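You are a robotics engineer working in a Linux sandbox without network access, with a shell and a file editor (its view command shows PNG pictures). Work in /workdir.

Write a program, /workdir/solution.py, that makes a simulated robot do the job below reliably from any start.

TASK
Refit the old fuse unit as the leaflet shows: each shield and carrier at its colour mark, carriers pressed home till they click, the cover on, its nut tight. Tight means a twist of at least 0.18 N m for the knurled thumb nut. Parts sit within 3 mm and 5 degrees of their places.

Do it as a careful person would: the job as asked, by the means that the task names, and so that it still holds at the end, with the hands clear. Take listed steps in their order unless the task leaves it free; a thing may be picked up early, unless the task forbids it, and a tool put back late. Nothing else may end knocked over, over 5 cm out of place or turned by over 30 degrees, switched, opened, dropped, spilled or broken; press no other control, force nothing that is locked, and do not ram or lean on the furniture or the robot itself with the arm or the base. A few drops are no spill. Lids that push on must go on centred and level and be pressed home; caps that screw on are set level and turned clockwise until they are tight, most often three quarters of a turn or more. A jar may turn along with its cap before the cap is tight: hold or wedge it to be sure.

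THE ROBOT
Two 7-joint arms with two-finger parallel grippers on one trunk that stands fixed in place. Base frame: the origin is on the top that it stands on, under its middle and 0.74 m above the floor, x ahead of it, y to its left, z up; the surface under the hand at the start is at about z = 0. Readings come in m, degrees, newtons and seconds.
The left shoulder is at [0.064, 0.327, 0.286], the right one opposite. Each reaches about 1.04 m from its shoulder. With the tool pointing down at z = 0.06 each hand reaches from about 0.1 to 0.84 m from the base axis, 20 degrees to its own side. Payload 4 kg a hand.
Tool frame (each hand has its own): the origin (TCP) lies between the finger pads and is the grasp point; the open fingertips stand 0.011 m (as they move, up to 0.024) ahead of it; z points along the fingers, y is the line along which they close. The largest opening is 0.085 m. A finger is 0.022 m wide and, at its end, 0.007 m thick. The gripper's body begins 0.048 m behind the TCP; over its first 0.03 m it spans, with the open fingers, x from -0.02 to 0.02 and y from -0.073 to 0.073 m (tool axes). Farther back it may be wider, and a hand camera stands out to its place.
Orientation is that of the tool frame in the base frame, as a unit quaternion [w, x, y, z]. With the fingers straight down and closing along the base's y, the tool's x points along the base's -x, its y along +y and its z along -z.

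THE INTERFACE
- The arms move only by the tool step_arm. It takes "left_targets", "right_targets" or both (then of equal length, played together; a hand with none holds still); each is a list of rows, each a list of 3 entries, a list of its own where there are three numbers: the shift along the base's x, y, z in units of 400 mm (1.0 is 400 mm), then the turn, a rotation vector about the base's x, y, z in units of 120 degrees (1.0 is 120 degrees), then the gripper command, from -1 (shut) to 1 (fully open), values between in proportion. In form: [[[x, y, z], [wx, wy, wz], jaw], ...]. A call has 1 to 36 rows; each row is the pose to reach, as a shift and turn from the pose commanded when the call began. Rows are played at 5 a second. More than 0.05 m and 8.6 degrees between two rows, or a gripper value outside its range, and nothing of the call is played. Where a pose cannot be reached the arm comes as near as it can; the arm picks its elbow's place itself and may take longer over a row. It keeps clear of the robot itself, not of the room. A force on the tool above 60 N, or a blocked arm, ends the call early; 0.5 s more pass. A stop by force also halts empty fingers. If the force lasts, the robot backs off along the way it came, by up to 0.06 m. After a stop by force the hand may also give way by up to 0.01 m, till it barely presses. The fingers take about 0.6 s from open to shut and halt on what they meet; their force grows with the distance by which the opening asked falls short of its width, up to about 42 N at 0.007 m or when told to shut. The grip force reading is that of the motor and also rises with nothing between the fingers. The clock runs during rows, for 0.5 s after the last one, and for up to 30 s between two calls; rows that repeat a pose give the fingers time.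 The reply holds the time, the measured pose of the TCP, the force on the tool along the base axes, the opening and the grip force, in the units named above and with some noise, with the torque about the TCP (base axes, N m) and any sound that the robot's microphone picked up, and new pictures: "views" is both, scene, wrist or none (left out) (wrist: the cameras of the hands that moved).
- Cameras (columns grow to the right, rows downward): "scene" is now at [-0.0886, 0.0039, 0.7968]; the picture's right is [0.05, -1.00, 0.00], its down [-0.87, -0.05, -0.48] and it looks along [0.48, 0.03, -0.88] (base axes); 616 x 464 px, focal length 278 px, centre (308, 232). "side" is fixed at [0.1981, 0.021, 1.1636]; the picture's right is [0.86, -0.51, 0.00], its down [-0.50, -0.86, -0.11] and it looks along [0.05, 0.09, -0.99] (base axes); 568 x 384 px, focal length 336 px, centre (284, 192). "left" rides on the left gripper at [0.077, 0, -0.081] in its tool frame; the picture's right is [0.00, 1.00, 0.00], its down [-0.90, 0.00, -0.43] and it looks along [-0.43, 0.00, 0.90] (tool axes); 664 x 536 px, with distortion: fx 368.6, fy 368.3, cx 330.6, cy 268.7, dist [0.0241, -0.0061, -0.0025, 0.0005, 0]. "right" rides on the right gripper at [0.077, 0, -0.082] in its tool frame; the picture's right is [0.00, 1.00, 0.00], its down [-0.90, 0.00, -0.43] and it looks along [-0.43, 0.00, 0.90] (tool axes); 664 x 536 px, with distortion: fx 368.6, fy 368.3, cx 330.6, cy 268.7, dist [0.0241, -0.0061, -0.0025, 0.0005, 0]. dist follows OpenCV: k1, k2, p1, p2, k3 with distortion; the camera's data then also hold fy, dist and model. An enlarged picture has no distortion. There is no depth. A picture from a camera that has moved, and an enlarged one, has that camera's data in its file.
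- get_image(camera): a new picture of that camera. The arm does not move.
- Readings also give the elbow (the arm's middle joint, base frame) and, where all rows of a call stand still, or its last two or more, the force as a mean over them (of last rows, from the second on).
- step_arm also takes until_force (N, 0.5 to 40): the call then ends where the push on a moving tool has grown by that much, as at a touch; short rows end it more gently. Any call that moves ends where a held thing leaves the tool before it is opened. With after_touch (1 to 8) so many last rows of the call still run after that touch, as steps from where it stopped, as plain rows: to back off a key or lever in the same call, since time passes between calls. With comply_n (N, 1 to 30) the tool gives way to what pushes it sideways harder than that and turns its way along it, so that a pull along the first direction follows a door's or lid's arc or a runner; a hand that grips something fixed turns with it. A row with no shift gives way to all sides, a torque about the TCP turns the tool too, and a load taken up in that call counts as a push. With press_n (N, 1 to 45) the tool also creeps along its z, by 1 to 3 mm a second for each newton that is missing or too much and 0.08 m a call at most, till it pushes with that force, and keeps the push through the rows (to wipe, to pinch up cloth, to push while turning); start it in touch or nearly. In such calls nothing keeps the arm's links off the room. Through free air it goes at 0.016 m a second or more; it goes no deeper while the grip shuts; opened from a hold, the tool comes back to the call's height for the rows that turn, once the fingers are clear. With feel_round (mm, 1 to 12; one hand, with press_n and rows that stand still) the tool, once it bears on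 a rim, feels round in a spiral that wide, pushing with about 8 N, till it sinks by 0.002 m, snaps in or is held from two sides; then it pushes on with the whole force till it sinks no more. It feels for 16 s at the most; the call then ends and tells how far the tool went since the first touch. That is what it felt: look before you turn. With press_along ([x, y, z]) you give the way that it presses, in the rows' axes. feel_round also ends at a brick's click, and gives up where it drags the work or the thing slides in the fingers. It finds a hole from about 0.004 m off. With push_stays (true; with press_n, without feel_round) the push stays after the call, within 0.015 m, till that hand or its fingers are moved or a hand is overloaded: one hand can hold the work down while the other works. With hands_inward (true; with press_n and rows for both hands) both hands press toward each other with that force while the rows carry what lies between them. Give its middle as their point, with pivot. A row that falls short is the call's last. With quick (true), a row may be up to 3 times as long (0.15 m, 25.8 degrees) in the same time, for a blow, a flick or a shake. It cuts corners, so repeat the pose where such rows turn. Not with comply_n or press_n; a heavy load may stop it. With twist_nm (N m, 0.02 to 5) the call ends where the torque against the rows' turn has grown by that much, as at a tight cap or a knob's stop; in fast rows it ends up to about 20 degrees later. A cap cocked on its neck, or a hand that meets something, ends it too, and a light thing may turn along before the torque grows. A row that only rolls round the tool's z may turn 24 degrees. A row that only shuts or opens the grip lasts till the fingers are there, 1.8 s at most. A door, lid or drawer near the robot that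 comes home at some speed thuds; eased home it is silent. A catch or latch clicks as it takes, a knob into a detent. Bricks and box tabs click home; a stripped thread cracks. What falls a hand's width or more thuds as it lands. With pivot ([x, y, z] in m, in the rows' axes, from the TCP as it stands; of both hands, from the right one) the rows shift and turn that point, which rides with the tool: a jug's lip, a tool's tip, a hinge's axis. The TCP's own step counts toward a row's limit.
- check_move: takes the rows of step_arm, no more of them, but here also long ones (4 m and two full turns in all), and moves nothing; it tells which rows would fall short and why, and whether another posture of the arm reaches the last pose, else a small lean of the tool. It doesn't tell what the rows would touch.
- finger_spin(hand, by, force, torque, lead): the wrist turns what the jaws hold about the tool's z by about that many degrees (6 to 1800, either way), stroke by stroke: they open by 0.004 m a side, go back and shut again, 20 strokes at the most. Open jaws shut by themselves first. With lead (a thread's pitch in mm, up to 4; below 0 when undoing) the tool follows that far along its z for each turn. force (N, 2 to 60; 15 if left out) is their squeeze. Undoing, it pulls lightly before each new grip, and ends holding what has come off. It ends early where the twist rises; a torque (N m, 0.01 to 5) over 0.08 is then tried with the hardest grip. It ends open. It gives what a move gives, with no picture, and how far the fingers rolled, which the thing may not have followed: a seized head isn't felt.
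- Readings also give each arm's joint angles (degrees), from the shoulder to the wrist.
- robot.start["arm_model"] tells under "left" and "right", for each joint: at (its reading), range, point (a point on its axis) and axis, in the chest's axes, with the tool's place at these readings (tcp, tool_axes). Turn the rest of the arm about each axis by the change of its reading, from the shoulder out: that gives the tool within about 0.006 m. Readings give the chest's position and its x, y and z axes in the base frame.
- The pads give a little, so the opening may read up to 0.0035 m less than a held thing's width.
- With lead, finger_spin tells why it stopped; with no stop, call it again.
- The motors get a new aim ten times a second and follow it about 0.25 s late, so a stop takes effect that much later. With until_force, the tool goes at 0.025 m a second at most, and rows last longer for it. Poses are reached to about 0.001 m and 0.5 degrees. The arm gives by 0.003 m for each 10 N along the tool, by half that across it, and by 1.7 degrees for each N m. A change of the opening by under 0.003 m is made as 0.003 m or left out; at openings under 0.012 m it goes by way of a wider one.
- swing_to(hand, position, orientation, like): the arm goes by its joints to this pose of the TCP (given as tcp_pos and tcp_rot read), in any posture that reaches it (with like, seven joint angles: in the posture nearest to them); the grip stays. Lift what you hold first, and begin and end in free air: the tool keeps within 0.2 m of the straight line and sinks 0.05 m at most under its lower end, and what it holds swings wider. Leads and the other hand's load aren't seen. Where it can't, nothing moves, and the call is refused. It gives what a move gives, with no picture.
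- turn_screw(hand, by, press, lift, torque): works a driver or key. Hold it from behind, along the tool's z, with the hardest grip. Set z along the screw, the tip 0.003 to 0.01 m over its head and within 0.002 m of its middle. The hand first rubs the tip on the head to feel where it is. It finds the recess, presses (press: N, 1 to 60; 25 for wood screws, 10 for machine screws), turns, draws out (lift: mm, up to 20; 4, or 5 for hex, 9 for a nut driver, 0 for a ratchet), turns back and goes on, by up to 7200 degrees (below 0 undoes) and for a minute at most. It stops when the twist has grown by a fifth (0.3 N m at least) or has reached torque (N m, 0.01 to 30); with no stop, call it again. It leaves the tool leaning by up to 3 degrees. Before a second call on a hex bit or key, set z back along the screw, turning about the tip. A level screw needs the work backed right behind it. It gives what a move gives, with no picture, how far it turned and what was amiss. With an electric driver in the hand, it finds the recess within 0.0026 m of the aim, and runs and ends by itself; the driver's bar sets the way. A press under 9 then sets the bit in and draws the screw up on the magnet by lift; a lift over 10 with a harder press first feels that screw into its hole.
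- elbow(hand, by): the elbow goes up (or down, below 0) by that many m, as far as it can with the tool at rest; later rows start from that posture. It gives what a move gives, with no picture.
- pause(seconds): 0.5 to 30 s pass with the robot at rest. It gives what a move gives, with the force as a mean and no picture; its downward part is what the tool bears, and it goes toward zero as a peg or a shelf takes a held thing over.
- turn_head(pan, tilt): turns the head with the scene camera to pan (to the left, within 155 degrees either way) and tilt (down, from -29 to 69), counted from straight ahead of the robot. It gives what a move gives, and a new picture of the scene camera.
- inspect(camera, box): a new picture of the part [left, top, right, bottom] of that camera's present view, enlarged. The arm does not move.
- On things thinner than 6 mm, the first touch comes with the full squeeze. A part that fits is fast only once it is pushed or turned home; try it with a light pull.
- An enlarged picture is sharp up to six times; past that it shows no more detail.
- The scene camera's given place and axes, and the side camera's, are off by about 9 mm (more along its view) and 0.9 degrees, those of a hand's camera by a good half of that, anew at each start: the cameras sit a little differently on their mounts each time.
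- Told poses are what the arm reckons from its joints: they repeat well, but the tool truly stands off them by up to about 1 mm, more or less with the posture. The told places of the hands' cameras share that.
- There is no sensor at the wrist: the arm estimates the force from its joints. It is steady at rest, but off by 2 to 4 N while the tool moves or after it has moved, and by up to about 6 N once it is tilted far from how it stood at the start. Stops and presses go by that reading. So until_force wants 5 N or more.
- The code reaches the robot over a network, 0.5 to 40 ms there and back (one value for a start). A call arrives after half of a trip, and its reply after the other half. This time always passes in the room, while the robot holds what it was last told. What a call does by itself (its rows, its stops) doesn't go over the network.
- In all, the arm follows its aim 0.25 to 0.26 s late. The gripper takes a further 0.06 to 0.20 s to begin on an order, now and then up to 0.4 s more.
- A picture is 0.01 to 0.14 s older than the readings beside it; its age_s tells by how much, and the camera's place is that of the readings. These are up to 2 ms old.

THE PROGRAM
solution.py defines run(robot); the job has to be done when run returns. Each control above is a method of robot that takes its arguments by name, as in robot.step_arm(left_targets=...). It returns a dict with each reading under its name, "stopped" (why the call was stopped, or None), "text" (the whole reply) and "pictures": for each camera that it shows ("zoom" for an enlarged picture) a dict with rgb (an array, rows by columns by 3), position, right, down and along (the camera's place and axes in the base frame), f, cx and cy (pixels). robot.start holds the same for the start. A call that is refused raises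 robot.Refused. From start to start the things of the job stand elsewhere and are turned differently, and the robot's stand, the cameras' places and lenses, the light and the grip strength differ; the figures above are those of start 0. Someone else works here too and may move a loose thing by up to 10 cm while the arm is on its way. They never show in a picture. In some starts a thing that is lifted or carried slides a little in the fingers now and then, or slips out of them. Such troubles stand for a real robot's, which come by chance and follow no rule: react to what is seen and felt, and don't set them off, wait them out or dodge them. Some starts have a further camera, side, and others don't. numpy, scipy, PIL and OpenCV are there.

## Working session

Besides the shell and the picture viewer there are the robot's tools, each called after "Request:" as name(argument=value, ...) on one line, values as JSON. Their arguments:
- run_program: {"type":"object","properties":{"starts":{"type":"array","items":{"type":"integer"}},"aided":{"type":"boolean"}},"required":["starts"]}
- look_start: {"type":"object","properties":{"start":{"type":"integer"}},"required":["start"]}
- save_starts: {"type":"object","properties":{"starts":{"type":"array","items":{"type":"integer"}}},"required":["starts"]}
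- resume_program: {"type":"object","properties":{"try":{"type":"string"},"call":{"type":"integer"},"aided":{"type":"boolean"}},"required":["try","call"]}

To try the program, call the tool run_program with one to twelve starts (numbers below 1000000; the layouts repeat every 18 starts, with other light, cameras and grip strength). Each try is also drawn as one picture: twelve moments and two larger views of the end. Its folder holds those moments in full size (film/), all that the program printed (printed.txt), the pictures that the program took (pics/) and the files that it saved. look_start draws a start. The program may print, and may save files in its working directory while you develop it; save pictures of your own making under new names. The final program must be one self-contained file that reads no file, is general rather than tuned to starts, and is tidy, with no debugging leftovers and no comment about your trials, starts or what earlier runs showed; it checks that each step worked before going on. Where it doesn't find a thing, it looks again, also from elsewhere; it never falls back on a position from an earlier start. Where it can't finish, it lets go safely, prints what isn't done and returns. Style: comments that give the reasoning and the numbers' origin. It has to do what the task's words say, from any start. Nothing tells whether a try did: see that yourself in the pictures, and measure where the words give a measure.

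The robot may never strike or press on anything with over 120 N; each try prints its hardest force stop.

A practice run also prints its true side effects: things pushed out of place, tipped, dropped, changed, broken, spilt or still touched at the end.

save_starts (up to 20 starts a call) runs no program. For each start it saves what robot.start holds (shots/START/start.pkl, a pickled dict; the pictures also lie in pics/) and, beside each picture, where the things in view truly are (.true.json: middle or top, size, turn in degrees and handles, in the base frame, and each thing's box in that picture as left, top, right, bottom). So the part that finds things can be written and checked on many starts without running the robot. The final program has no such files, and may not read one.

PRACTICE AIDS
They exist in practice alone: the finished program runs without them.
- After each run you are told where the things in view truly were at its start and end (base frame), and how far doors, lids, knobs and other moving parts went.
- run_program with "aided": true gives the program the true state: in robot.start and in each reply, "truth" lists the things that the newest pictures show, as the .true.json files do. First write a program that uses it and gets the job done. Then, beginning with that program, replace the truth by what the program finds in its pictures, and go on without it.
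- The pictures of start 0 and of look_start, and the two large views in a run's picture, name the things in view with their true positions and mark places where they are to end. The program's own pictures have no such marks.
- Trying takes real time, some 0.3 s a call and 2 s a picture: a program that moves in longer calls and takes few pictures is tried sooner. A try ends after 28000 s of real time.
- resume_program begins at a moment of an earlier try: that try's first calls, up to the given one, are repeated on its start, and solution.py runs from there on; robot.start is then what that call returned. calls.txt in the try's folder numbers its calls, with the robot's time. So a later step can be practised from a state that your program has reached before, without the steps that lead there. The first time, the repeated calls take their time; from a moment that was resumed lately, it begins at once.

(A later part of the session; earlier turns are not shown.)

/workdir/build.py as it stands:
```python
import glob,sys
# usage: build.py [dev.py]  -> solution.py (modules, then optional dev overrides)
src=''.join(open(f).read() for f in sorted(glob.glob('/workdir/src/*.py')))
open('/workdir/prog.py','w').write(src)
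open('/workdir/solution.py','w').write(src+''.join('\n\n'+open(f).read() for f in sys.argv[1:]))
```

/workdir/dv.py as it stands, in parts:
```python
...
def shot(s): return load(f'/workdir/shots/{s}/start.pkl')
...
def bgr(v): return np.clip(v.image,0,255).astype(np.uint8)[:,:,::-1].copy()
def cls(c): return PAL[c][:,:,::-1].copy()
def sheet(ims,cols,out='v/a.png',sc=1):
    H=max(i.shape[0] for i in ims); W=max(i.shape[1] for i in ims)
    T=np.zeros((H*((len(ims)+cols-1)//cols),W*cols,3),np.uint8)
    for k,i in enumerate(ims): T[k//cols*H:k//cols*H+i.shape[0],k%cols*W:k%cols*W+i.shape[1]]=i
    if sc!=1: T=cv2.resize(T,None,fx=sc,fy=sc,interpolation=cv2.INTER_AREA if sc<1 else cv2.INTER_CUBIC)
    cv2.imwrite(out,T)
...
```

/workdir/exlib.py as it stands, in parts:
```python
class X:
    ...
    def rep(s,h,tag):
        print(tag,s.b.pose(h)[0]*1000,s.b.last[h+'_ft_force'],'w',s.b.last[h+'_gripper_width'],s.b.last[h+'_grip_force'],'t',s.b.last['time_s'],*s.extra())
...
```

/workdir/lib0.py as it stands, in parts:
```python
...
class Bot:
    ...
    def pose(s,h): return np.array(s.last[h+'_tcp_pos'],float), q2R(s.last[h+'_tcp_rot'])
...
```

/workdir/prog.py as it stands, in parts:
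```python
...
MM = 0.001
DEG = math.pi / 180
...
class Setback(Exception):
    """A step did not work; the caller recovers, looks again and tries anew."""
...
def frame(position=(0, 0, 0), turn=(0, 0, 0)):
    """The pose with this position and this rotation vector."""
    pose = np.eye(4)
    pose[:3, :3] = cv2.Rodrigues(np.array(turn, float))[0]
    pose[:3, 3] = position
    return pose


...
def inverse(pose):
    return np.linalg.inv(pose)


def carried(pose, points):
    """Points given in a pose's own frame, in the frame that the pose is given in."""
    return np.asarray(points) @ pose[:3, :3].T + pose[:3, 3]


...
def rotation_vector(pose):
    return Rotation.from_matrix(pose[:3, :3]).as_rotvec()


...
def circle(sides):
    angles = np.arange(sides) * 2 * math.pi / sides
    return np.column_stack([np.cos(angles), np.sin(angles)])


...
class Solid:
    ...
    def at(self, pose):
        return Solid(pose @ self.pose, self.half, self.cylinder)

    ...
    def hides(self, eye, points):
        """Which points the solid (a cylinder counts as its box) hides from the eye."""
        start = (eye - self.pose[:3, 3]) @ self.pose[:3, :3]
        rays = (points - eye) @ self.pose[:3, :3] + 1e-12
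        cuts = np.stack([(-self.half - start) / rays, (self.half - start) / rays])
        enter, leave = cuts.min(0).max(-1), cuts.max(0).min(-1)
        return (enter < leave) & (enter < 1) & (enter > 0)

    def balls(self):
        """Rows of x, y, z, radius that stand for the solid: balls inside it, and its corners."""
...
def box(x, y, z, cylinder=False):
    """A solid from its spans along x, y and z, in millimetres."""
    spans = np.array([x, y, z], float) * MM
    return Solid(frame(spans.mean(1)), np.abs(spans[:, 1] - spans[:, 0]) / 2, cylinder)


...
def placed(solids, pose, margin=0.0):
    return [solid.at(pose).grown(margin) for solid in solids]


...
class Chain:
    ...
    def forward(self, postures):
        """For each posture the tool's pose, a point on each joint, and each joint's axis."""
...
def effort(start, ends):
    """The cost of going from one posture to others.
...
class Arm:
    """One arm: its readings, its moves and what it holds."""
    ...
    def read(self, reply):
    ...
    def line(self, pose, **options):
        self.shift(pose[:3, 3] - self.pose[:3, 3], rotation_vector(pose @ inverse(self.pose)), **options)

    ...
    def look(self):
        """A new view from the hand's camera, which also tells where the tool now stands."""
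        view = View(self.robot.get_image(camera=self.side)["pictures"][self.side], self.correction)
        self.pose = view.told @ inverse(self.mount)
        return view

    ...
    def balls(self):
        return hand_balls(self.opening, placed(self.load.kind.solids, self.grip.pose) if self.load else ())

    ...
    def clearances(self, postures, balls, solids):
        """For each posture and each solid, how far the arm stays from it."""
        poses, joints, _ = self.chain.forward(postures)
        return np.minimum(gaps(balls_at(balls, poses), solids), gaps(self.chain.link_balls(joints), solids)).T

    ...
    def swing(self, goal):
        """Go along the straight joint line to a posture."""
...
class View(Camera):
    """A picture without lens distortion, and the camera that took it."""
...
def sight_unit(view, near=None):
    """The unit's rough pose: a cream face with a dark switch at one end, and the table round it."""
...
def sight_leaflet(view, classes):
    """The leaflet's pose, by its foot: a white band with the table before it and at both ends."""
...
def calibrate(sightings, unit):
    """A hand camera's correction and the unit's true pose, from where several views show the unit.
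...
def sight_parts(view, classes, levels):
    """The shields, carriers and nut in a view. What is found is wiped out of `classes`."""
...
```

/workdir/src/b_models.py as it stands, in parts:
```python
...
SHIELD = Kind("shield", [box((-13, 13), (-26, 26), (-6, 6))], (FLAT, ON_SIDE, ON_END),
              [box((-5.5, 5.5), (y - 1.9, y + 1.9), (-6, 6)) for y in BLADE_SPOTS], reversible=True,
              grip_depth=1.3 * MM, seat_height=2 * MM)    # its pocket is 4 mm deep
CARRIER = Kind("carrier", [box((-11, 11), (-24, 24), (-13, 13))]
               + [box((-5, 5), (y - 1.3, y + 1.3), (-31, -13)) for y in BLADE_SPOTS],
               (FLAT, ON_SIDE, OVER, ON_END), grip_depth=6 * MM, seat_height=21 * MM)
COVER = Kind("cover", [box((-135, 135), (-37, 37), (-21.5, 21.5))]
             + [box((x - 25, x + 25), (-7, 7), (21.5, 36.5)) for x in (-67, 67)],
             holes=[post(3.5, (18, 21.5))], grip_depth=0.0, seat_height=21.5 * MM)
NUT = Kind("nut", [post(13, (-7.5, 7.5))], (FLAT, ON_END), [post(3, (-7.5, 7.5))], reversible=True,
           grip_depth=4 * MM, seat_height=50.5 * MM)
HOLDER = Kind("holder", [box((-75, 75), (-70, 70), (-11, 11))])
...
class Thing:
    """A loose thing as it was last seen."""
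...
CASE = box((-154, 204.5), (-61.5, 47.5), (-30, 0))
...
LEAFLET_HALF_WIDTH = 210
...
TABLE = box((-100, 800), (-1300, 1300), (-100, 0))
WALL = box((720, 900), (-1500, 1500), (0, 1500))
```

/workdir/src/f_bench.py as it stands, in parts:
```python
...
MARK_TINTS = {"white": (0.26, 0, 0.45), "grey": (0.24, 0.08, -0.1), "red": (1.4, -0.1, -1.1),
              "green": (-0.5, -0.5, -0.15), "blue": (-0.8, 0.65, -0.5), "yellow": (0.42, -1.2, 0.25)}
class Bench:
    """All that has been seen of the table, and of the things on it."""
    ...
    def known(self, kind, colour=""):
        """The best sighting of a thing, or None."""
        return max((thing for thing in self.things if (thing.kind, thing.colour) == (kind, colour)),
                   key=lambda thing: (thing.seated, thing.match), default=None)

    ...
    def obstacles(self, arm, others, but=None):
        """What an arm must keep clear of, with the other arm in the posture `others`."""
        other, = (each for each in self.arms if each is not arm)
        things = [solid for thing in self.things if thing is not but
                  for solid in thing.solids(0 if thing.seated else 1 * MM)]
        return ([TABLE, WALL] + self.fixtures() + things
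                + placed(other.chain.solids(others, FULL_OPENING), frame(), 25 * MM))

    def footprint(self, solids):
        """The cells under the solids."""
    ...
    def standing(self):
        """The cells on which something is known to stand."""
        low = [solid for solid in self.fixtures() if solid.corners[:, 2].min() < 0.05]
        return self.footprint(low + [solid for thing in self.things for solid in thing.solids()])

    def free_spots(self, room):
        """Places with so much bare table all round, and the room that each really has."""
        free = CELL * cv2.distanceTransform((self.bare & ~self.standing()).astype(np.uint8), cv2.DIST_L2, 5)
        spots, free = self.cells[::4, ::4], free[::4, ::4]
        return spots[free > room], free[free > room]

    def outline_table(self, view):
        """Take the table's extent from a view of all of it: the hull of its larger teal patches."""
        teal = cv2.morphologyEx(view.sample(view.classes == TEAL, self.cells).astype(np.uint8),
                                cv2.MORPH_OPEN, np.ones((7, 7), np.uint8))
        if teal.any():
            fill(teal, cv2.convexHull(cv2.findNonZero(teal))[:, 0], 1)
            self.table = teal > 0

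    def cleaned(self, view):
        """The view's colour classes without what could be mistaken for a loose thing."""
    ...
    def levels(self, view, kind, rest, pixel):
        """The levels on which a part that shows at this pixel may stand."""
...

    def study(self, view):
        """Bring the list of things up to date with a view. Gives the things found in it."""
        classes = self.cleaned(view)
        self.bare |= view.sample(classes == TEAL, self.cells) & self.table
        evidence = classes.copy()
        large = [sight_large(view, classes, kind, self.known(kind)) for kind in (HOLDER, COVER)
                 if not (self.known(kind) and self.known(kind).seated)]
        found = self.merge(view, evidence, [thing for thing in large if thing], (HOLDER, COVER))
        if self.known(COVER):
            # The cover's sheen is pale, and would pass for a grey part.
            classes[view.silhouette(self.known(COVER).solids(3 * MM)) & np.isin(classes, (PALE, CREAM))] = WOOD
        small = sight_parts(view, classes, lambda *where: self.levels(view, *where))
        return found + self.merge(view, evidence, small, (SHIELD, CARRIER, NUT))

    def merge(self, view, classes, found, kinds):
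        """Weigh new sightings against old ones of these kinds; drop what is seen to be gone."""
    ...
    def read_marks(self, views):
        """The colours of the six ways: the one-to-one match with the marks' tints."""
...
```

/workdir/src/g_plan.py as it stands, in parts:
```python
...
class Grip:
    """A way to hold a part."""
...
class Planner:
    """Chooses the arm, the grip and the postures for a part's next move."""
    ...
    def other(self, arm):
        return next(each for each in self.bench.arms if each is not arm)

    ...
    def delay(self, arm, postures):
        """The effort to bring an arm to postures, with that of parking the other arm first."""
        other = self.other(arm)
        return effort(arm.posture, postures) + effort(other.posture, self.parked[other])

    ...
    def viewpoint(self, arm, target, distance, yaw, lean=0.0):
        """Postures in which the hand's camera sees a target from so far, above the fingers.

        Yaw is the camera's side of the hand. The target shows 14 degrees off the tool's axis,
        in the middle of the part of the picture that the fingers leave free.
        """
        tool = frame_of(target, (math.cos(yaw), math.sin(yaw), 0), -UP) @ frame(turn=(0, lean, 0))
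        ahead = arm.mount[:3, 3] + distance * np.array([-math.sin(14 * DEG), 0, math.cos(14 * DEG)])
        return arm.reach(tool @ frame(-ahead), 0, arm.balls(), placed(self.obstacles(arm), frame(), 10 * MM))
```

```bash
cd /workdir && cat > src/h_scout.py <<'EOF'


# ---------------------------------------------------------------------------- looking round

HEAD_TILT = 62       # degrees; this shows the table from the mast's foot to the leaflet
ZOOM = 3             # gives the head camera about a pixel to the millimetre
PARTS = [*itertools.product((SHIELD, CARRIER), MARK_TINTS), (COVER, ""), (NUT, "")]


class Scout:
    """Moves the arms through free air, and looks round with the head and both hands."""

    def __init__(self, robot):
        self.robot = robot
        self.arms = [Arm(robot, side) for side in ("left", "right")]
        self.bench = Bench(self.arms)
        self.planner = Planner(self.bench)
        self.head_correction = None

    def go(self, arm, goal):
        """Take an arm to a posture by a clear way."""
        if np.abs(arm.posture - goal).max() < 3 * DEG:
            return
        solids = self.bench.obstacles(arm, self.planner.other(arm).posture, but=arm.load) + [CLUTTER]
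        route = arm.route(arm.posture, goal, arm.balls(), solids)
        if route is None:
            raise Setback(f"no clear way for the {arm.side} arm")
        for posture in route:
            arm.swing(posture)

    def park(self, arms):
        for arm in arms:
            self.go(arm, self.planner.parked[arm])

    def travel(self, arm, postures):
        """Take an arm to the nearest of these postures, with the other arm out of its way."""
        postures = np.atleast_2d(postures)
        self.park([self.planner.other(arm)])
        self.go(arm, postures[np.argmin(effort(arm.posture, postures))])

    def head_view(self):
        return View(self.robot.get_image(camera="scene")["pictures"]["scene"], self.head_correction)

    def zoom(self, corner, opposite):
        window = np.rint([*corner, *opposite]).astype(int).tolist()
        return View(self.robot.inspect(camera="scene", box=window)["pictures"]["zoom"], self.head_correction)

    def outline(self):
        """Find the unit, the table and the leaflet roughly, in the head camera's whole picture."""
        bench = self.bench
        for pan in (0, 15, -15):
            self.robot.turn_head(pan=pan, tilt=HEAD_TILT)
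            view = self.head_view()
            bench.unit = sight_unit(view)
            if bench.unit is not None:
                bench.outline_table(view)
                bench.leaflet = sight_leaflet(view, bench.cleaned(view))
                if bench.leaflet is not None:
                    return view
        raise Setback("the unit or its leaflet is not in view")

    def calibrate_hand(self, arm):
        """Look at the unit from three sides to find where a hand's camera truly sits. Gives the views."""
        bench, sightings = self.bench, []
        # Views from opposite sides tell an offset of the camera from one of the unit, and
        # views from different heights tell it from a lean of the camera.
        stations = [self.planner.viewpoint(arm, bench.unit[:3, 3], distance, yaw * DEG)
                    for yaw, distance in ((90, 0.19), (0, 0.29), (-90, 0.19), (180, 0.29))]
        stations = [postures for postures in stations if len(postures)]
        while stations and len(sightings) < 3:
            nearest = np.argmin([effort(arm.posture, postures).min() for postures in stations])
            try:
                self.travel(arm, stations.pop(nearest))
                view = arm.look()
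                sightings.append((view, locate_unit(view, bench.unit)))
            except Setback as reason:
                print(f"Looking from elsewhere: {reason}")
        if len(sightings) < 2:
            raise Setback(f"the {arm.side} camera cannot be calibrated")
        arm.correction, bench.unit = calibrate(sightings, bench.unit)
        for view, _ in sightings:
            view.pose = view.told @ arm.correction
        return [view for view, _ in sightings]

    def prepare(self):
        """Calibrate the three cameras on the unit and find the parts. Gives the ways' colours."""
        bench = self.bench
        self.park(self.arms)
        whole = self.outline()
        pixels = whole.pixels(CASE.at(bench.unit).corners)
        close = self.zoom(np.maximum(pixels.min(0) - 10, 0), np.minimum(pixels.max(0) + 10, whole.size))
        seen = locate_unit(close, bench.unit)
        views = [view for arm in self.arms for view in self.calibrate_hand(arm)]
        # The hands have now told where the unit truly is; all that the head saw is off alike.
        error = bench.unit @ inverse(seen)
        self.head_correction = inverse(whole.told) @ error @ whole.told
        whole.pose = error @ whole.told
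        bench.outline_table(whole)
        bench.leaflet = error @ bench.leaflet
        self.search(PARTS)
        return bench.read_marks(views)

    def survey(self):
        """Go over the table with the head camera, in overlapping enlarged tiles."""
        bench = self.bench
        self.park(self.arms)
        whole = self.head_view()
        bench.bare[:] = False
        bench.study(whole, small=False)
        size = np.array(whole.size)
        tile = size / ZOOM
        pixels = np.clip(whole.pixels(bench.cells[bench.table & bench.within_reach()]), 0, size)
        first, last = pixels.min(0), np.maximum(pixels.max(0) - tile, pixels.min(0))
        # They overlap by a fifth, so that a part on a border is whole in one of them.
        counts = 1 + np.ceil((last - first) / (0.8 * tile)).astype(int)
        for corner in itertools.product(*map(np.linspace, first, last, counts)):
            bench.study(self.zoom(corner, np.minimum(corner + tile, size)))

    def peek(self, target):
        """Look at a place with whichever hand gets a clear view of it soonest."""
        fixtures, options = self.bench.fixtures(), []
        for arm, yaw, lean in itertools.product(self.arms, range(0, 360, 45), (0, -25, 25)):
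            postures = self.planner.viewpoint(arm, target, 0.33, yaw * DEG, lean * DEG)
            if len(postures):
                eye = (arm.chain.forward(postures[0])[0][0] @ arm.mount)[:3, 3]
                around = target + 0.05 * np.column_stack([circle(8), np.zeros(8)])
                hidden = np.any([solid.hides(eye, around) for solid in fixtures], 0).mean()
                cost = self.planner.delay(arm, postures).min() + 12 * hidden + abs(lean) / 15
                options.append((cost, arm, postures))
        if options:
            _, arm, postures = min(options, key=lambda option: option[0])
            self.travel(arm, postures)
            self.bench.study(arm.look())

    def search(self, wanted):
        """Survey the table; then, while any of these parts is missing, peek where the head can't see."""
        self.survey()
        unseen = self.bench.unseen()
        for _ in range(12):
            unseen &= self.bench.unseen()
            if all(self.bench.known(*part) for part in wanted) or not unseen.any():
                return
            # The most promising place has much unseen table round it, and lies near the unit.
            spans = np.linalg.norm(self.bench.cells - self.bench.unit[:3, 3], axis=2)
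            promise = cv2.GaussianBlur(unseen * np.exp(-(spans / 0.5) ** 4), (0, 0), 4) * unseen
            target = self.bench.cells.reshape(-1, 3)[np.argmax(promise)]
            unseen &= np.linalg.norm(self.bench.cells - target, axis=2) > 0.06
            try:
                self.peek(target)
            except Setback as reason:
                print(f"Looking from elsewhere: {reason}")

    def find(self, kind, colour, near=None):
        """A part's best sighting. If there is none, look near where it was, then everywhere."""
        if near is not None and not self.bench.known(kind, colour):
            self.peek(near)
        if not self.bench.known(kind, colour):
            self.search([(kind, colour)])
        if not self.bench.known(kind, colour):
            raise Setback(f"the {colour} {kind.name} is nowhere to be seen")
        return self.bench.known(kind, colour)
EOF
python3 - <<'EOF'
s=open('/workdir/src/b_models.py').read()
s=s.replace("WALL = box((720, 900), (-1500, 1500), (0, 1500))","WALL = box((720, 900), (-1500, 1500), (0, 1500))\nCLUTTER = box((-100, 800), (-1300, 1300), (0, 60))    # any loose thing, seen or not, is lower")
open('/workdir/src/b_models.py','w').write(s)
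s=open('/workdir/src/g_plan.py').read()
s=s.replace("placed(self.obstacles(arm), frame(), 10 * MM))","placed(self.obstacles(arm) + [CLUTTER], frame(), 10 * MM))")
open('/workdir/src/g_plan.py','w').write(s)
s=open('/workdir/src/f_bench.py').read()
s=s.replace('''    def free_spots(self''','''    def within_reach(self):
        """The cells that an arm reaches with its tool pointing down, and from which it reaches the unit."""
        spans = [np.linalg.norm(self.cells[..., :2] - place[:2], axis=2)
                 for place in (self.unit[:3, 3], *(arm.chain.shoulder for arm in self.arms))]
        return (spans[0] < 0.75) & (np.minimum(spans[1], spans[2]) < 0.75)

    def unseen(self):
        """The patches of the table, large enough for a part, that no picture has shown."""
        unseen = self.table & self.within_reach() & ~self.bare & ~self.standing()
        unseen &= carried(inverse(self.leaflet), self.cells)[..., 0] < 0 | (
            np.abs(carried(inverse(self.leaflet), self.cells)[..., 1]) > LEAFLET_HALF_WIDTH * MM)
        return cv2.morphologyEx(unseen.astype(np.uint8), cv2.MORPH_OPEN, np.ones((2, 2), np.uint8)) > 0

    def free_spots(self''')
s=s.replace('''        unseen = self.table & self.within_reach() & ~self.bare & ~self.standing()
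        unseen &= carried(inverse(self.leaflet), self.cells)[..., 0] < 0 | (
            np.abs(carried(inverse(self.leaflet), self.cells)[..., 1]) > LEAFLET_HALF_WIDTH * MM)
''','''        behind_leaflet = self.footprint([box((0, 500), (-LEAFLET_HALF_WIDTH, LEAFLET_HALF_WIDTH), (0, 0)).at(self.leaflet)])
        unseen = self.table & self.within_reach() & ~(self.bare | self.standing() | behind_leaflet)
''')
s=s.replace('''    def study(self, view):
        """Bring the list of things up to date with a view. Gives the things found in it."""''','''    def study(self, view, small=True):
        """Bring the list of things up to date with a view. Gives the things found in it."""''')
s=s.replace('''        if self.known(COVER):
            # The cover's sheen''','''        if not small:
            return found
        if self.known(COVER):
            # The cover's sheen''')
s=s.replace('''        small = sight_parts(view, classes, lambda *where: self.levels(view, *where))
        return found + self.merge(view, evidence, small, (SHIELD, CARRIER, NUT))''','''        parts = sight_parts(view, classes, lambda *where: self.levels(view, *where))
        return found + self.merge(view, evidence, parts, (SHIELD, CARRIER, NUT))''')
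open('/workdir/src/f_bench.py','w').write(s)
EOF
cat > snap.py <<'EOF'
# ---- dev only: snapshots of the program's state
import pickle as _pk, time as _tm
_KINDS={k.name:k for k in (SHIELD,CARRIER,COVER,NUT,HOLDER)}
def _thing_d(t): return (t.kind.name,t.colour,t.pose.copy(),t.match,t.grain,t.seated)
def _thing_o(d): return Thing(_KINDS[d[0]],*d[1:])
def bench_d(b):
    return dict(unit=b.unit,leaflet=b.leaflet,things=[_thing_d(t) for t in b.things],table=np.packbits(b.table),bare=np.packbits(b.bare),
      arms=[dict(pose=a.pose,posture=a.posture,opening=a.opening,asked_opening=a.asked_opening,correction=a.correction,mount=a.mount,
                 load=a.load and _thing_d(a.load),grip=a.grip and dict(a.grip.__dict__),extra={k:getattr(a,k) for k in ('unit',) if hasattr(a,k)}) for a in b.arms])
def bench_o(b,d):
    b.unit,b.leaflet,b.things=d['unit'],d['leaflet'],[_thing_o(t) for t in d['things']]
    for k in ('table','bare'): setattr(b,k,np.unpackbits(d[k])[:b.bare.size].reshape(b.bare.shape)>0)
    for a,x in zip(b.arms,d['arms']):
        a.__dict__.update({k:v for k,v in x.items() if k not in('load','grip','extra')}); a.__dict__.update(x['extra'])
        a.load=x['load'] and _thing_o(x['load']); a.grip=x['grip'] and Grip(**x['grip'])
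def view_d(v): return dict(png=cv2.imencode('.png',np.clip(np.rint(v.image),0,255).astype(np.uint8),[cv2.IMWRITE_PNG_COMPRESSION,1])[1],told=v.told,pose=v.pose,lens=v.lens)
def view_o(d):
    v=View.__new__(View); v.image=cv2.imdecode(d['png'],1).astype(np.float32); v.told,v.pose,v.lens=d['told'],d['pose'],d['lens']; v.size=v.image.shape[1::-1]; return v
EOF
cat > dev.py <<'EOF'
# ---- dev only: logging
np.set_printoptions(precision=1,suppress=True,linewidth=220)
_S=dict(n=0,calls=0,t=0,truth=None)
def _save(tag,bench,view=None,**kw):
    _S['n']+=1
    _pk.dump(dict(tag=tag,bench=bench_d(bench),view=view and view_d(view),calls=_S['calls'],t=_S['t'],truth=_S['truth'],**kw),open(f"s{_S['n']:03d}_{tag}.pkl",'wb'))
    return f"[s{_S['n']} c{_S['calls']} t{_S['t']:.0f}]"
def _wrap(cls,name):
    def deco(f):
        old=getattr(cls,name); setattr(cls,name,lambda *a,**k: f(old,*a,**k))
    return deco
class _Robot:
    def __init__(s,r): s.r=r; s.start=r.start; s.Refused=r.Refused
    def __getattr__(s,n):
        def f(**k):
            _S['calls']+=1; rep=getattr(s.r,n)(**k); _S['t']=rep.get('time_s',_S['t'])
            if rep.get('truth'): _S['truth']=rep['truth']
            if rep.get('heard'): print('   heard',rep['heard'],n,'c',_S['calls'])
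            if rep.get('stopped'): print('   stopped:',rep['stopped'],n,'c',_S['calls'])
            return rep
        return f
def _lie(t):
    z=t.pose[2,:3]; i=np.argmax(np.abs(z)); return 'SEF'[i] if i<2 or z[2]>0 else 'O'
def _short(t): return f"{t.colour[:3]}.{t.kind.name[:2]}{_lie(t)}({t.place[0]*1e3:.0f},{t.place[1]*1e3:.0f},{t.place[2]*1e3:.0f}|{t.match:.2f})"
@_wrap(Bench,'study')
def _(old,b,view,*a,**k):
    tag=_save('study',b,view,k=k); t0=_tm.process_time(); f=old(b,view,*a,**k)
    print(tag,'study',f'{_tm.process_time()-t0:.1f}s',' '.join(map(_short,f))); return f
_locate=locate_unit
def locate_unit(view,near):
    _save('locate',_S['bench'],view); return _locate(view,near)
@_wrap(Scout,'calibrate_hand')
def _(old,s,arm):
    v=old(s,arm); print('calib',arm.side,len(v),arm.correction[:3,3]*1e3,rotation_vector(arm.correction)/DEG*10,'unit',s.bench.unit[:3,3]*1e3,round(rotation_vector(s.bench.unit)[2]/DEG,2),'t',_S['t']); return v
@_wrap(Scout,'__init__')
def _(old,s,robot):
    old(s,robot); _S['bench']=s.bench; _S['scout']=s
    _pk.dump({k:(v if k!='pictures' else {c:{**p,'rgb':p['rgb'][:4,:4]} for c,p in v.items()}) for k,v in robot.start.items()},open('start.pkl','wb'))
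@_wrap(Scout,'peek')
def _(old,s,target):
    print('peek',target*1e3); return old(s,target)
EOF
cat > dev1.py <<'EOF'
def run(robot):
    s=Scout(_Robot(robot)); c=s.prepare(); print(c,'t',_S['t'],'missing',[(k.name,c) for k,c in PARTS if not s.bench.known(k,c)])
    print(' '.join(map(_short,s.bench.things))); _save('end',s.bench)
EOF
python3 build.py snap.py dev.py dev1.py
cat > t6.py <<'EOF'
from dv import *
class R: Refused=KeyError
for s in range(36):
    r=R(); r.start=shot(s); sc=Scout(r); o=''
    for a in sc.arms:
        t0=time.time(); sol=sc.bench.obstacles(a,sc.planner.other(a).posture)+[CLUTTER]
        rt=a.route(a.posture,sc.planner.parked[a],a.balls(),sol); o+=f' {a.side[0]} {rt and len(rt)} {a.clearances(a.posture[None],a.balls(),sol).min()*1e3:.0f}mm {np.abs(a.posture-sc.planner.parked[a]).max()/DEG:.0f}deg {time.time()-t0:.1f}s'; a.posture=sc.planner.parked[a]
    print(s,o)
EOF
python3 t6.py
```

```text
0  l 1 56mm 215deg 0.0s r 1 23mm 140deg 0.0s
1  l 1 35mm 146deg 0.0s r 1 30mm 137deg 0.0s
2  l 1 36mm 141deg 0.0s r 1 6mm 135deg 0.0s
3  l 1 16mm 219deg 0.0s r 1 27mm 142deg 0.0s
4  l 1 40mm 130deg 0.0s r 1 13mm 135deg 0.0s
5  l 1 43mm 132deg 0.0s r 1 67mm 145deg 0.0s
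6  l 1 39mm 139deg 0.0s r 2 -1mm 142deg 0.1s
7  l 1 17mm 143deg 0.0s r 1 37mm 200deg 0.0s
8  l 1 32mm 146deg 0.0s r 1 50mm 139deg 0.0s
9  l 1 34mm 133deg 0.0s r 1 11mm 141deg 0.0s
10  l 1 34mm 137deg 0.0s r 1 45mm 147deg 0.0s
11  l 1 44mm 131deg 0.0s r 1 88mm 104deg 0.0s
12  l 1 38mm 144deg 0.0s r 1 66mm 197deg 0.0s
13  l 1 34mm 136deg 0.0s r 1 37mm 197deg 0.0s
14  l 1 32mm 152deg 0.0s r 1 39mm 135deg 0.0s
15  l 1 44mm 138deg 0.0s r 1 88mm 142deg 0.0s
16  l 1 47mm 146deg 0.0s r 1 61mm 142deg 0.0s
17  l 2 33mm 127deg 0.0s r 1 58mm 145deg 0.0s
18  l 1 57mm 202deg 0.0s r 1 42mm 140deg 0.0s
19  l 1 73mm 118deg 0.0s r 1 59mm 137deg 0.0s
20  l 1 31mm 144deg 0.0s r 1 2mm 116deg 0.0s
21  l 1 33mm 215deg 0.0s r 1 35mm 139deg 0.0s
22  l 1 48mm 150deg 0.0s r 1 26mm 141deg 0.0s
23  l 1 32mm 130deg 0.0s r 1 55mm 151deg 0.0s
24  l 1 38mm 137deg 0.0s r 2 54mm 143deg 0.0s
25  l 1 23mm 141deg 0.0s r 1 43mm 145deg 0.0s
26  l 1 35mm 146deg 0.0s r 1 44mm 141deg 0.0s
27  l 1 23mm 146deg 0.0s r 1 53mm 137deg 0.0s
28  l 1 31mm 143deg 0.0s r 1 71mm 107deg 0.0s
29  l 1 29mm 139deg 0.0s r 1 88mm 105deg 0.0s
30  l 1 31mm 142deg 0.0s r 1 60mm 180deg 0.0s
31  l 1 8mm 142deg 0.0s r 1 -3mm 141deg 0.0s
32  l 1 30mm 152deg 0.0s r 1 70mm 142deg 0.0s
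33  l 1 35mm 135deg 0.0s r 1 88mm 104deg 0.0s
34  l 1 19mm 146deg 0.0s r 2 10mm 141deg 0.1s
35  l 1 26mm 162deg 0.0s r 1 34mm 140deg 0.0s
```

Request:
run_program(starts=[0,5,7], aided=true)

```text
start 0: the program ran to its end; ended at 126 s after 61 calls; force stops 0; side effects: none; picture: runs/010_start0/film.png
truly, at the start (base frame, m): fuse shield middle [0.135, 0.265, 0.006], turned -104.0 degrees; fuse shield middle [0.326, 0.444, 0.006], turned -92.0 degrees; fuse shield middle [0.221, 0.324, 0.006], turned -173.0 degrees; fuse shield middle [0.371, 0.304, 0.006], turned -113.0 degrees; fuse shield middle [0.186, 0.497, 0.006], turned -147.0 degrees; fuse shield middle [0.288, 0.314, 0.006], turned -85.0 degrees; fuse cover middle [0.507, 0.412, 0.029], turned -12.0 degrees; fuse carrier middle [0.421, -0.265, 0.026], turned -87.0 degrees; fuse carrier middle [0.1, -0.052, 0.011], turned 116.0 degrees; fuse carrier middle [0.424, -0.318, 0.026], turned -87.0 degrees; fuse carrier middle [0.339, -0.27, 0.026], turned -87.0 degrees; fuse carrier middle [0.135, -0.195, 0.011], turned -26.0 degrees; fuse carrier middle [0.418, -0.213, 0.026], turned -87.0 degrees; knurled thumb nut middle [0.196, -0.419, 0.008], turned -61.0 degrees; fuse unit leaflet middle [0.564, 0.055, 0.133], turned -98.0 degrees; carrier holder middle [0.38, -0.268, 0.011], turned -87.0 degrees
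truly, at the end (base frame, m): fuse shield middle [0.135, 0.265, 0.006], turned -104.0 degrees; fuse shield middle [0.326, 0.444, 0.006], turned -92.0 degrees; fuse shield middle [0.221, 0.324, 0.006], turned -173.0 degrees; fuse shield middle [0.371, 0.304, 0.006], turned -113.0 degrees; fuse shield middle [0.186, 0.497, 0.006], turned -147.0 degrees; fuse shield middle [0.288, 0.314, 0.006], turned -85.0 degrees; fuse cover middle [0.507, 0.412, 0.029], turned -12.0 degrees; fuse carrier middle [0.421, -0.265, 0.026], turned -87.0 degrees; fuse carrier middle [0.1, -0.052, 0.011], turned 116.0 degrees; fuse carrier middle [0.424, -0.318, 0.026], turned -87.0 degrees; fuse carrier middle [0.339, -0.27, 0.026], turned -87.0 degrees; fuse carrier middle [0.135, -0.195, 0.011], turned -26.0 degrees; fuse carrier middle [0.418, -0.213, 0.026], turned -87.0 degrees; knurled thumb nut middle [0.196, -0.419, 0.008], turned -61.0 degrees
,265,6|0.86) whi.caO(420,-265,35|0.51) yel.shF(288,314,6|0.96) yel.caF(418,-211,35|0.77)
[s12 c37 t76] study 0.5s .hoF(381,-267,11|0.31) red.caS(106,-61,11|0.72) gre.shF(371,304,6|0.85) blu.shF(222,324,6|0.99) whi.shF(136,265,6|0.84) gre.caS(129,-191,11|0.77) yel.shF(288,314,6|0.97)
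[s13 c38 t76] study 1.0s .hoF(381,-267,10|0.83) gre.caF(341,-269,34|0.69) blu.caF(427,-318,31|0.72) whi.caF(422,-264,34|0.79) yel.caF(419,-212,34|0.78)
[s14 c39 t76] study 0.3s .hoF(382,-267,10|0.55) red.caS(106,-60,11|0.94) gre.caF(341,-269,34|0.79) gre.caS(129,-191,11|0.74)
peek [130. 450.   0.]
[s15 c42 t84] study 0.7s red.shF(326,443,6|0.75) blu.shF(221,324,6|1.00) gre.shF(186,497,6|0.97) whi.shF(135,265,6|0.78) yel.shF(288,313,6|0.93)
peek [ 140. -410.    0.]
[s16 c45 t89] study 2.4s .hoF(381,-266,10|0.60) .coF(508,418,20|0.16) red.caS(104,-61,11|0.97) red.shF(326,449,6|1.00) gre.caF(340,-267,33|0.68) blu.caF(425,-317,34|0.58) gre.caF(497,-155,31|0.40) whi.caF(426,-259,31|0.67) gre.shF(134,266,6|0.62) gre.caS(578,-139,11|0.44) .nuF(196,-420,8|0.72) yel.caF(422,-206,31|0.49)
peek [750. 300.   0.]
peek [490. 480.   0.]
[s17 c48 t97] study 1.1s red.shF(326,443,6|0.73) gre.shF(371,304,6|0.93) blu.shF(222,324,6|0.45)
peek [90.  0.  0.]
[s18 c51 t102] study 0.3s red.caS(103,-61,11|0.89) blu.shF(221,323,6|0.99) whi.shF(135,264,6|0.80)
peek [670. 420.   0.]
[s19 c54 t107] study 0.7s 
peek [ 470. -220.    0.]
[s20 c57 t115] study 2.3s .hoF(379,-269,10|0.71) gre.caF(338,-270,34|0.82) blu.caF(423,-321,31|0.77) whi.caF(564,-147,31|0.37) whi.caF(420,-266,34|0.82) gre.caF(381,-112,81|0.48) whi.shS(514,-144,13|0.37) yel.caF(417,-213,34|0.96) .nuF(196,-420,8|0.78)
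peek [ 750. -170.    0.]
peek [-60.   0.   0.]
[s21 c61 t126] study 0.4s .hoF(382,-268,9|0.38) gre.caF(341,-271,34|0.70) blu.shF(435,-337,27|0.57)
peek [ 680. -160.    0.]
Looking from elsewhere: no clear way for the right arm
peek [ 100. -570.    0.]
Looking from elsewhere: no clear way for the right arm
['white', 'red', 'blue', 'green', 'grey', 'yellow'] t 125.5 missing [('shield', 'grey'), ('shield', 'yellow')]
.coF(507,413,20|0.88) gre.caS(578,-139,11|0.44) red.shF(326,443,6|0.73) gre.shF(371,304,6|0.93) red.caS(103,-61,11|0.89) blu.shF(221,323,6|0.99) whi.shF(135,264,6|0.80) .hoF(379,-269,10|0.71) blu.caF(423,-321,31|0.77) whi.caF(564,-147,31|0.37) whi.caF(420,-266,34|0.82) gre.caF(381,-112,81|0.48) whi.shS(514,-144,13|0.37) yel.caF(417,-213,34|0.96) .nuF(196,-420,8|0.78) gre.caF(341,-271,34|0.70) blu.shF(435,-337,27|0.57)

start 5: the program ran to its end; ended at 115 s after 56 calls; force stops 0; side effects: none; picture: runs/010_start5/film.png
truly, at the start (base frame, m): fuse shield middle [0.132, -0.032, 0.006], turned -120.0 degrees; fuse shield middle [0.246, 0.093, 0.006], turned -171.0 degrees; fuse shield middle [0.205, 0.004, 0.006], turned 173.0 degrees; fuse shield middle [0.354, 0.002, 0.006], turned -24.0 degrees; fuse shield middle [0.079, 0.092, 0.006], turned -103.0 degrees; fuse shield middle [0.316, 0.106, 0.006], turned -98.0 degrees; fuse cover middle [0.442, 0.065, 0.029], turned -85.0 degrees; fuse carrier middle [0.475, -0.552, 0.011], turned 17.0 degrees; fuse carrier middle [0.083, -0.485, 0.011], turned 169.0 degrees; fuse carrier middle [0.455, -0.658, 0.011], turned -14.0 degrees; fuse carrier middle [0.264, -0.558, 0.026], turned -90.0 degrees; fuse carrier middle [0.264, -0.611, 0.026], turned -90.0 degrees; fuse carrier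 middle [0.358, -0.457, 0.022], turned -76.0 degrees; knurled thumb nut middle [0.233, -0.761, 0.008], turned 51.0 degrees; carrier holder middle [0.305, -0.558, 0.011], turned -90.0 degrees; fuse unit leaflet middle [0.625, -0.223, 0.133], turned -91.0 degrees
truly, at the end (base frame, m): fuse shield middle [0.132, -0.032, 0.006], turned -120.0 degrees; fuse shield middle [0.246, 0.093, 0.006], turned -171.0 degrees; fuse shield middle [0.205, 0.004, 0.006], turned 173.0 degrees; fuse shield middle [0.354, 0.002, 0.006], turned -24.0 degrees; fuse shield middle [0.079, 0.092, 0.006], turned -103.0 degrees; fuse shield middle [0.316, 0.106, 0.006], turned -98.0 degrees; fuse cover middle [0.442, 0.065, 0.029], turned -85.0 degrees; fuse carrier middle [0.475, -0.552, 0.011], turned 17.0 degrees; fuse carrier middle [0.083, -0.485, 0.011], turned 169.0 degrees; fuse carrier middle [0.455, -0.658, 0.011], turned -14.0 degrees; fuse carrier middle [0.264, -0.558, 0.026], turned -90.0 degrees; fuse carrier middle [0.264, -0.611, 0.026], turned -90.0 degrees; fuse carrier middle [0.358, -0.457, 0.022], turned -76.0 degrees; knurled thumb nut middle [0.233, -0.761, 0.008], turned 51.0 degrees; carrier holder middle [0.305, -0.558, 0.011], turned -90.0 degrees
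calib left 3 [-2.2 -4.3 -3.9] [0.9 5.3 2.5] unit [ 296.2 -224.4   42. ] -89.54 t 44.0
calib right 3 [-3.4 -1.4  1.8] [-2.2 -2.1 -1.8] unit [ 295.  -224.8   42. ] -89.83 t 68.8
[s8 c30 t78] study 0.1s .hoF(307,-557,11|0.55) .coF(442,66,21|0.86)
[s9 c31 t78] study 0.4s .coF(442,65,20|0.88) red.shF(245,93,6|0.98) gre.shF(353,2,6|1.00) blu.shF(204,4,6|0.99) yel.shF(315,106,6|0.88)
[s10 c32 t78] study 0.6s red.shF(245,93,6|0.99) blu.shF(204,4,6|0.99) gre.shF(79,91,6|0.76) whi.shF(132,-33,6|0.91) yel.shF(315,106,6|0.84)
[s11 c33 t78] study 0.6s .hoF(306,-558,11|0.21) .coF(442,65,19|0.58) red.shF(245,93,6|0.57) gre.shF(353,2,6|0.98) blu.shF(204,4,6|0.99) whi.caS(466,-554,11|0.68) yel.caF(358,-456,31|0.76)
[s12 c34 t78] study 0.9s .hoF(307,-558,11|0.19) red.shF(245,93,6|0.60) blu.shF(204,4,6|0.99) whi.shF(132,-33,6|0.91)
[s13 c35 t78] study 0.3s .hoF(306,-558,10|0.54) blu.caS(447,-654,11|0.70) whi.caS(466,-554,11|0.77) yel.caF(358,-456,31|0.78)
[s14 c36 t78] study 0.1s .hoF(306,-558,10|0.39)
peek [ 150. -470.    0.]
[s15 c39 t85] study 0.4s .hoF(306,-558,10|0.17) red.caS(91,-487,11|0.85)
peek [ 200. -710.    0.]
[s16 c42 t89] study 0.9s .hoF(304,-557,10|0.99) red.caS(92,-487,11|0.81) gre.caF(263,-557,33|0.73) blu.shS(439,-657,13|0.49) gre.caF(264,-610,33|0.82) yel.caO(362,-438,13|0.66) .nuF(233,-761,7|0.97)
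peek [510.  30.   0.]
[s17 c46 t97] study 1.3s red.shF(247,93,6|1.00) gre.shF(354,2,6|0.94) yel.shF(316,106,6|0.99)
peek [ 750. -470.    0.]
peek [90. 10.  0.]
[s18 c49 t103] study 0.3s blu.shF(205,5,6|0.95) gre.shF(79,92,6|0.86) whi.shF(132,-32,6|0.86)
peek [ 650. -450.    0.]
[s19 c53 t111] study 0.4s 
peek [ 340. -820.    0.]
[s20 c56 t115] study 1.6s .hoF(304,-557,10|0.33) gre.caF(263,-556,33|0.71) blu.caS(446,-654,11|0.88) gre.caF(262,-610,34|0.64) whi.caS(465,-554,11|0.72) gre.caO(592,-417,13|0.32) .nuF(233,-761,7|0.61)
['white', 'red', 'blue', 'green', 'grey', 'yellow'] t 114.7 missing []
.coF(442,65,20|0.88) yel.caF(358,-456,31|0.78) .hoF(304,-557,10|0.99) red.caS(92,-487,11|0.81) .nuF(233,-761,7|0.97) red.shF(247,93,6|1.00) gre.shF(354,2,6|0.94) yel.shF(316,106,6|0.99) blu.shF(205,5,6|0.95) gre.shF(79,92,6|0.86) whi.shF(132,-32,6|0.86) gre.caF(263,-556,33|0.71) blu.caS(446,-654,11|0.88) gre.caF(262,-610,34|0.64) whi.caS(465,-554,11|0.72) gre.caO(592,-417,13|0.32)

start 7: the program ran to its end; ended at 98 s after 48 calls; force stops 0; side effects: none; picture: runs/010_start7/film.png
truly, at the start (base frame, m): fuse shield middle [0.118, 0.076, 0.006], turned -64.0 degrees; fuse shield middle [0.359, 0.336, 0.006], turned -60.0 degrees; fuse shield middle [0.255, 0.193, 0.006], turned -82.0 degrees; fuse shield middle [0.228, 0.13, 0.006], turned -67.0 degrees; fuse shield middle [0.343, 0.241, 0.006], turned -11.0 degrees; fuse shield middle [0.394, 0.112, 0.006], turned -12.0 degrees; fuse cover middle [0.551, 0.194, 0.029], turned -46.0 degrees; fuse carrier middle [0.363, -0.459, 0.026], turned -90.0 degrees; fuse carrier middle [0.226, -0.384, 0.011], turned 36.0 degrees; fuse carrier middle [0.318, -0.593, 0.011], turned 49.0 degrees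; fuse carrier middle [0.199, -0.611, 0.011], turned -2.0 degrees; fuse carrier middle [0.363, -0.406, 0.026], turned -90.0 degrees; fuse unit leaflet middle [0.538, -0.323, 0.133], turned -90.0 degrees; carrier holder middle [0.322, -0.46, 0.011], turned -90.0 degrees
truly, at the end (base frame, m): fuse shield middle [0.118, 0.076, 0.006], turned -64.0 degrees; fuse shield middle [0.359, 0.336, 0.006], turned -60.0 degrees; fuse shield middle [0.255, 0.193, 0.006], turned -82.0 degrees; fuse shield middle [0.228, 0.13, 0.006], turned -67.0 degrees; fuse shield middle [0.343, 0.241, 0.006], turned -11.0 degrees; fuse shield middle [0.394, 0.112, 0.006], turned -12.0 degrees; fuse cover middle [0.551, 0.194, 0.029], turned -46.0 degrees; fuse carrier middle [0.363, -0.459, 0.026], turned -90.0 degrees; fuse carrier middle [0.226, -0.384, 0.011], turned 36.0 degrees; fuse carrier middle [0.318, -0.593, 0.011], turned 49.0 degrees; fuse carrier middle [0.149, -0.416, 0.011], turned -135.0 degrees; fuse carrier middle [0.199, -0.611, 0.011], turned -2.0 degrees; fuse carrier middle [0.363, -0.406, 0.026], turned -90.0 degrees; knurled thumb nut middle [0.27, -0.683, 0.008], turned -5.0 degrees; carrier holder middle [0.322, -0.46, 0.011], turned -90.0 degrees
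calib left 3 [ 2.2 -7.2 -4.1] [-1.3 -1.4 -1.9] unit [ 295.3 -124.8   42. ] -89.73 t 39.7
calib right 3 [-0.9 -3.1 -1.9] [-6.2  1.7  0.5] unit [ 295.7 -125.    42. ] -89.88 t 65.2
[s8 c31 t74] study 0.1s .hoF(324,-459,11|0.83) .coF(551,194,21|0.85)
[s9 c32 t74] study 0.5s .coF(551,194,20|0.81) red.shF(359,336,6|0.88) gre.shF(228,130,6|1.00) blu.shF(255,193,6|1.00) gre.shF(342,241,6|0.73) yel.shF(394,112,6|0.89)
[s10 c33 t74] study 0.5s gre.shF(228,130,6|1.00) blu.shF(255,192,6|1.00) whi.shF(119,76,6|0.99) gre.caO(341,243,13|0.39)
[s11 c34 t74] study 1.6s .hoF(324,-459,11|0.37) .coF(551,195,20|0.35) gre.shF(228,130,6|1.00) yel.caF(364,-406,35|0.75) yel.shF(394,112,6|0.92)
[s12 c35 t74] study 0.2s .hoF(324,-460,11|0.34) gre.shF(228,130,6|1.00) whi.shF(119,76,6|0.99)
[s13 c36 t74] study 1.7s .hoF(324,-460,10|0.87) blu.caS(314,-600,11|0.86) whi.caF(365,-459,34|0.65) yel.caF(364,-406,34|0.72)
[s14 c37 t74] study 0.5s .hoF(324,-460,10|0.76) blu.caS(314,-600,11|0.85)
peek [ 140. -440.    0.]
[s15 c40 t83] study 0.8s .hoF(323,-460,10|0.35) red.caS(217,-381,11|0.97) gre.caS(155,-410,11|0.88)
peek [90. 10.  0.]
[s16 c44 t90] study 0.2s gre.caS(157,-409,11|0.80) whi.shF(119,77,6|0.99)
peek [ 190. -650.    0.]
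[s17 c48 t98] study 2.4s .hoF(323,-458,10|0.86) gre.caS(155,-410,11|0.71) blu.caS(313,-600,11|0.85) gre.caS(190,-611,11|0.72) whi.caF(366,-455,31|0.76) yel.caF(366,-402,31|0.66) .nuF(271,-682,7|0.71)
['white', 'red', 'blue', 'green', 'grey', 'yellow'] t 97.9 missing []
.coF(551,194,20|0.81) red.shF(359,336,6|0.88) gre.shF(342,241,6|0.73) blu.shF(255,192,6|1.00) yel.shF(394,112,6|0.92) gre.shF(228,130,6|1.00) red.caS(217,-381,11|0.97) whi.shF(119,77,6|0.99) .hoF(323,-458,10|0.86) gre.caS(155,-410,11|0.71) blu.caS(313,-600,11|0.85) gre.caS(190,-611,11|0.72) whi.caF(366,-455,31|0.76) yel.caF(366,-402,31|0.66) .nuF(271,-682,7|0.71)
```

```bash
cd /workdir && cat > sv.py <<'EOF'
# offline: load snapshots
from dv import *
exec(open('/workdir/snap.py').read())
import os
class R: Refused=KeyError
def scout_of(run):
    r=R(); r.start=load(f'{run}/start.pkl'); return Scout(r)
def rundir(n,s): return f'/workdir/runs/{int(n):03d}_start{s}'
def snap(run,i,sc=None):
    d=load(glob.glob(f'{run}/s{int(i):03d}_*.pkl')[0]); sc=sc or scout_of(run); bench_o(sc.bench,d['bench']); return sc,(d['view'] and view_o(d['view'])),d
def lie(t):
    z=t.pose[2,:3]; i=np.argmax(np.abs(z)); return 'SEF'[i] if i<2 or z[2]>0 else 'O'
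def short(t): return f"{t.colour[:1]+t.colour[-1:]}.{t.kind.name[:2]}{lie(t)}({t.place[0]*1e3:.0f},{t.place[1]*1e3:.0f},{t.place[2]*1e3:.0f}|{t.match:.2f})"
def wire(im,v,solids,col=(255,0,255),k=1):
    for s in solids:
        c=s.corners; n=len(c)//2
        if (((c-v.eye)@v.pose[:3,2])<0.01).any(): continue
        p=np.rint(((v.pixels(c)+.5)*k-.5)*8).astype(int)
        for i in range(n):
            for a,b in ((i,(i+1)%n),(n+i,n+(i+1)%n))+(((i,n+i),) if n==4 else ()): cv2.line(im,tuple(map(int,p[a])),tuple(map(int,p[b])),col,1,cv2.LINE_AA,3)
def show(sc,v,things):
    im=bgr(v)
    for t in things: wire(im,v,t.solids())
    return im
if __name__=='__main__':
    run=rundir(sys.argv[1],sys.argv[2]); ims=[]
    for i in sys.argv[3:]:
        sc,v,d=snap(run,i); c=sc.bench.cleaned(v); f=sc.bench.study(v,**d.get('k',{})); print(i,' '.join(map(short,f))); ims+=[show(sc,v,f),cls(c)]
    sheet(ims,4 if len(ims)>2 else 2,sc=0.7 if len(ims)>2 else 1)
EOF
python3 sv.py 10 0 16 20 21 11 13 17
```

```text
16 .hoF(381,-266,10|0.59) .coF(508,418,20|0.16) rd.caS(104,-61,11|0.98) rd.shF(326,449,6|1.00) gn.caF(340,-267,33|0.68) be.caF(425,-317,34|0.57) gy.caE(526,-145,24|0.36) we.caF(426,-258,31|0.67) gy.shF(134,266,6|0.62) gy.caS(583,-140,11|0.40) yw.caF(423,-205,31|0.58) .nuF(196,-420,8|0.72)
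20 .hoF(379,-269,10|0.71) gn.caF(338,-270,34|0.82) be.caF(423,-321,31|0.78) we.caF(564,-147,31|0.37) we.caF(420,-266,34|0.80) gy.caF(381,-111,81|0.48) we.shS(514,-144,13|0.37) yw.caF(417,-213,34|0.96) .nuF(196,-420,7|0.78)
21 .hoF(382,-268,9|0.38) gn.caF(341,-271,34|0.70) be.shF(435,-337,27|0.55)
11 .hoF(381,-267,11|0.44) .coF(507,414,19|0.60) gn.shF(371,304,6|1.00) be.shF(222,324,6|0.99) we.shF(136,265,6|0.86) we.caO(420,-265,35|0.51) yw.shF(288,314,6|0.96) yw.caF(418,-211,35|0.77)
13 .hoF(381,-267,10|0.83) gn.caF(341,-269,34|0.69) be.caF(427,-318,31|0.72) we.caF(422,-264,34|0.79) yw.caF(419,-212,34|0.78)
17 rd.shF(326,443,6|0.73) gn.shF(371,304,6|0.92) be.shF(222,324,6|0.45)
```

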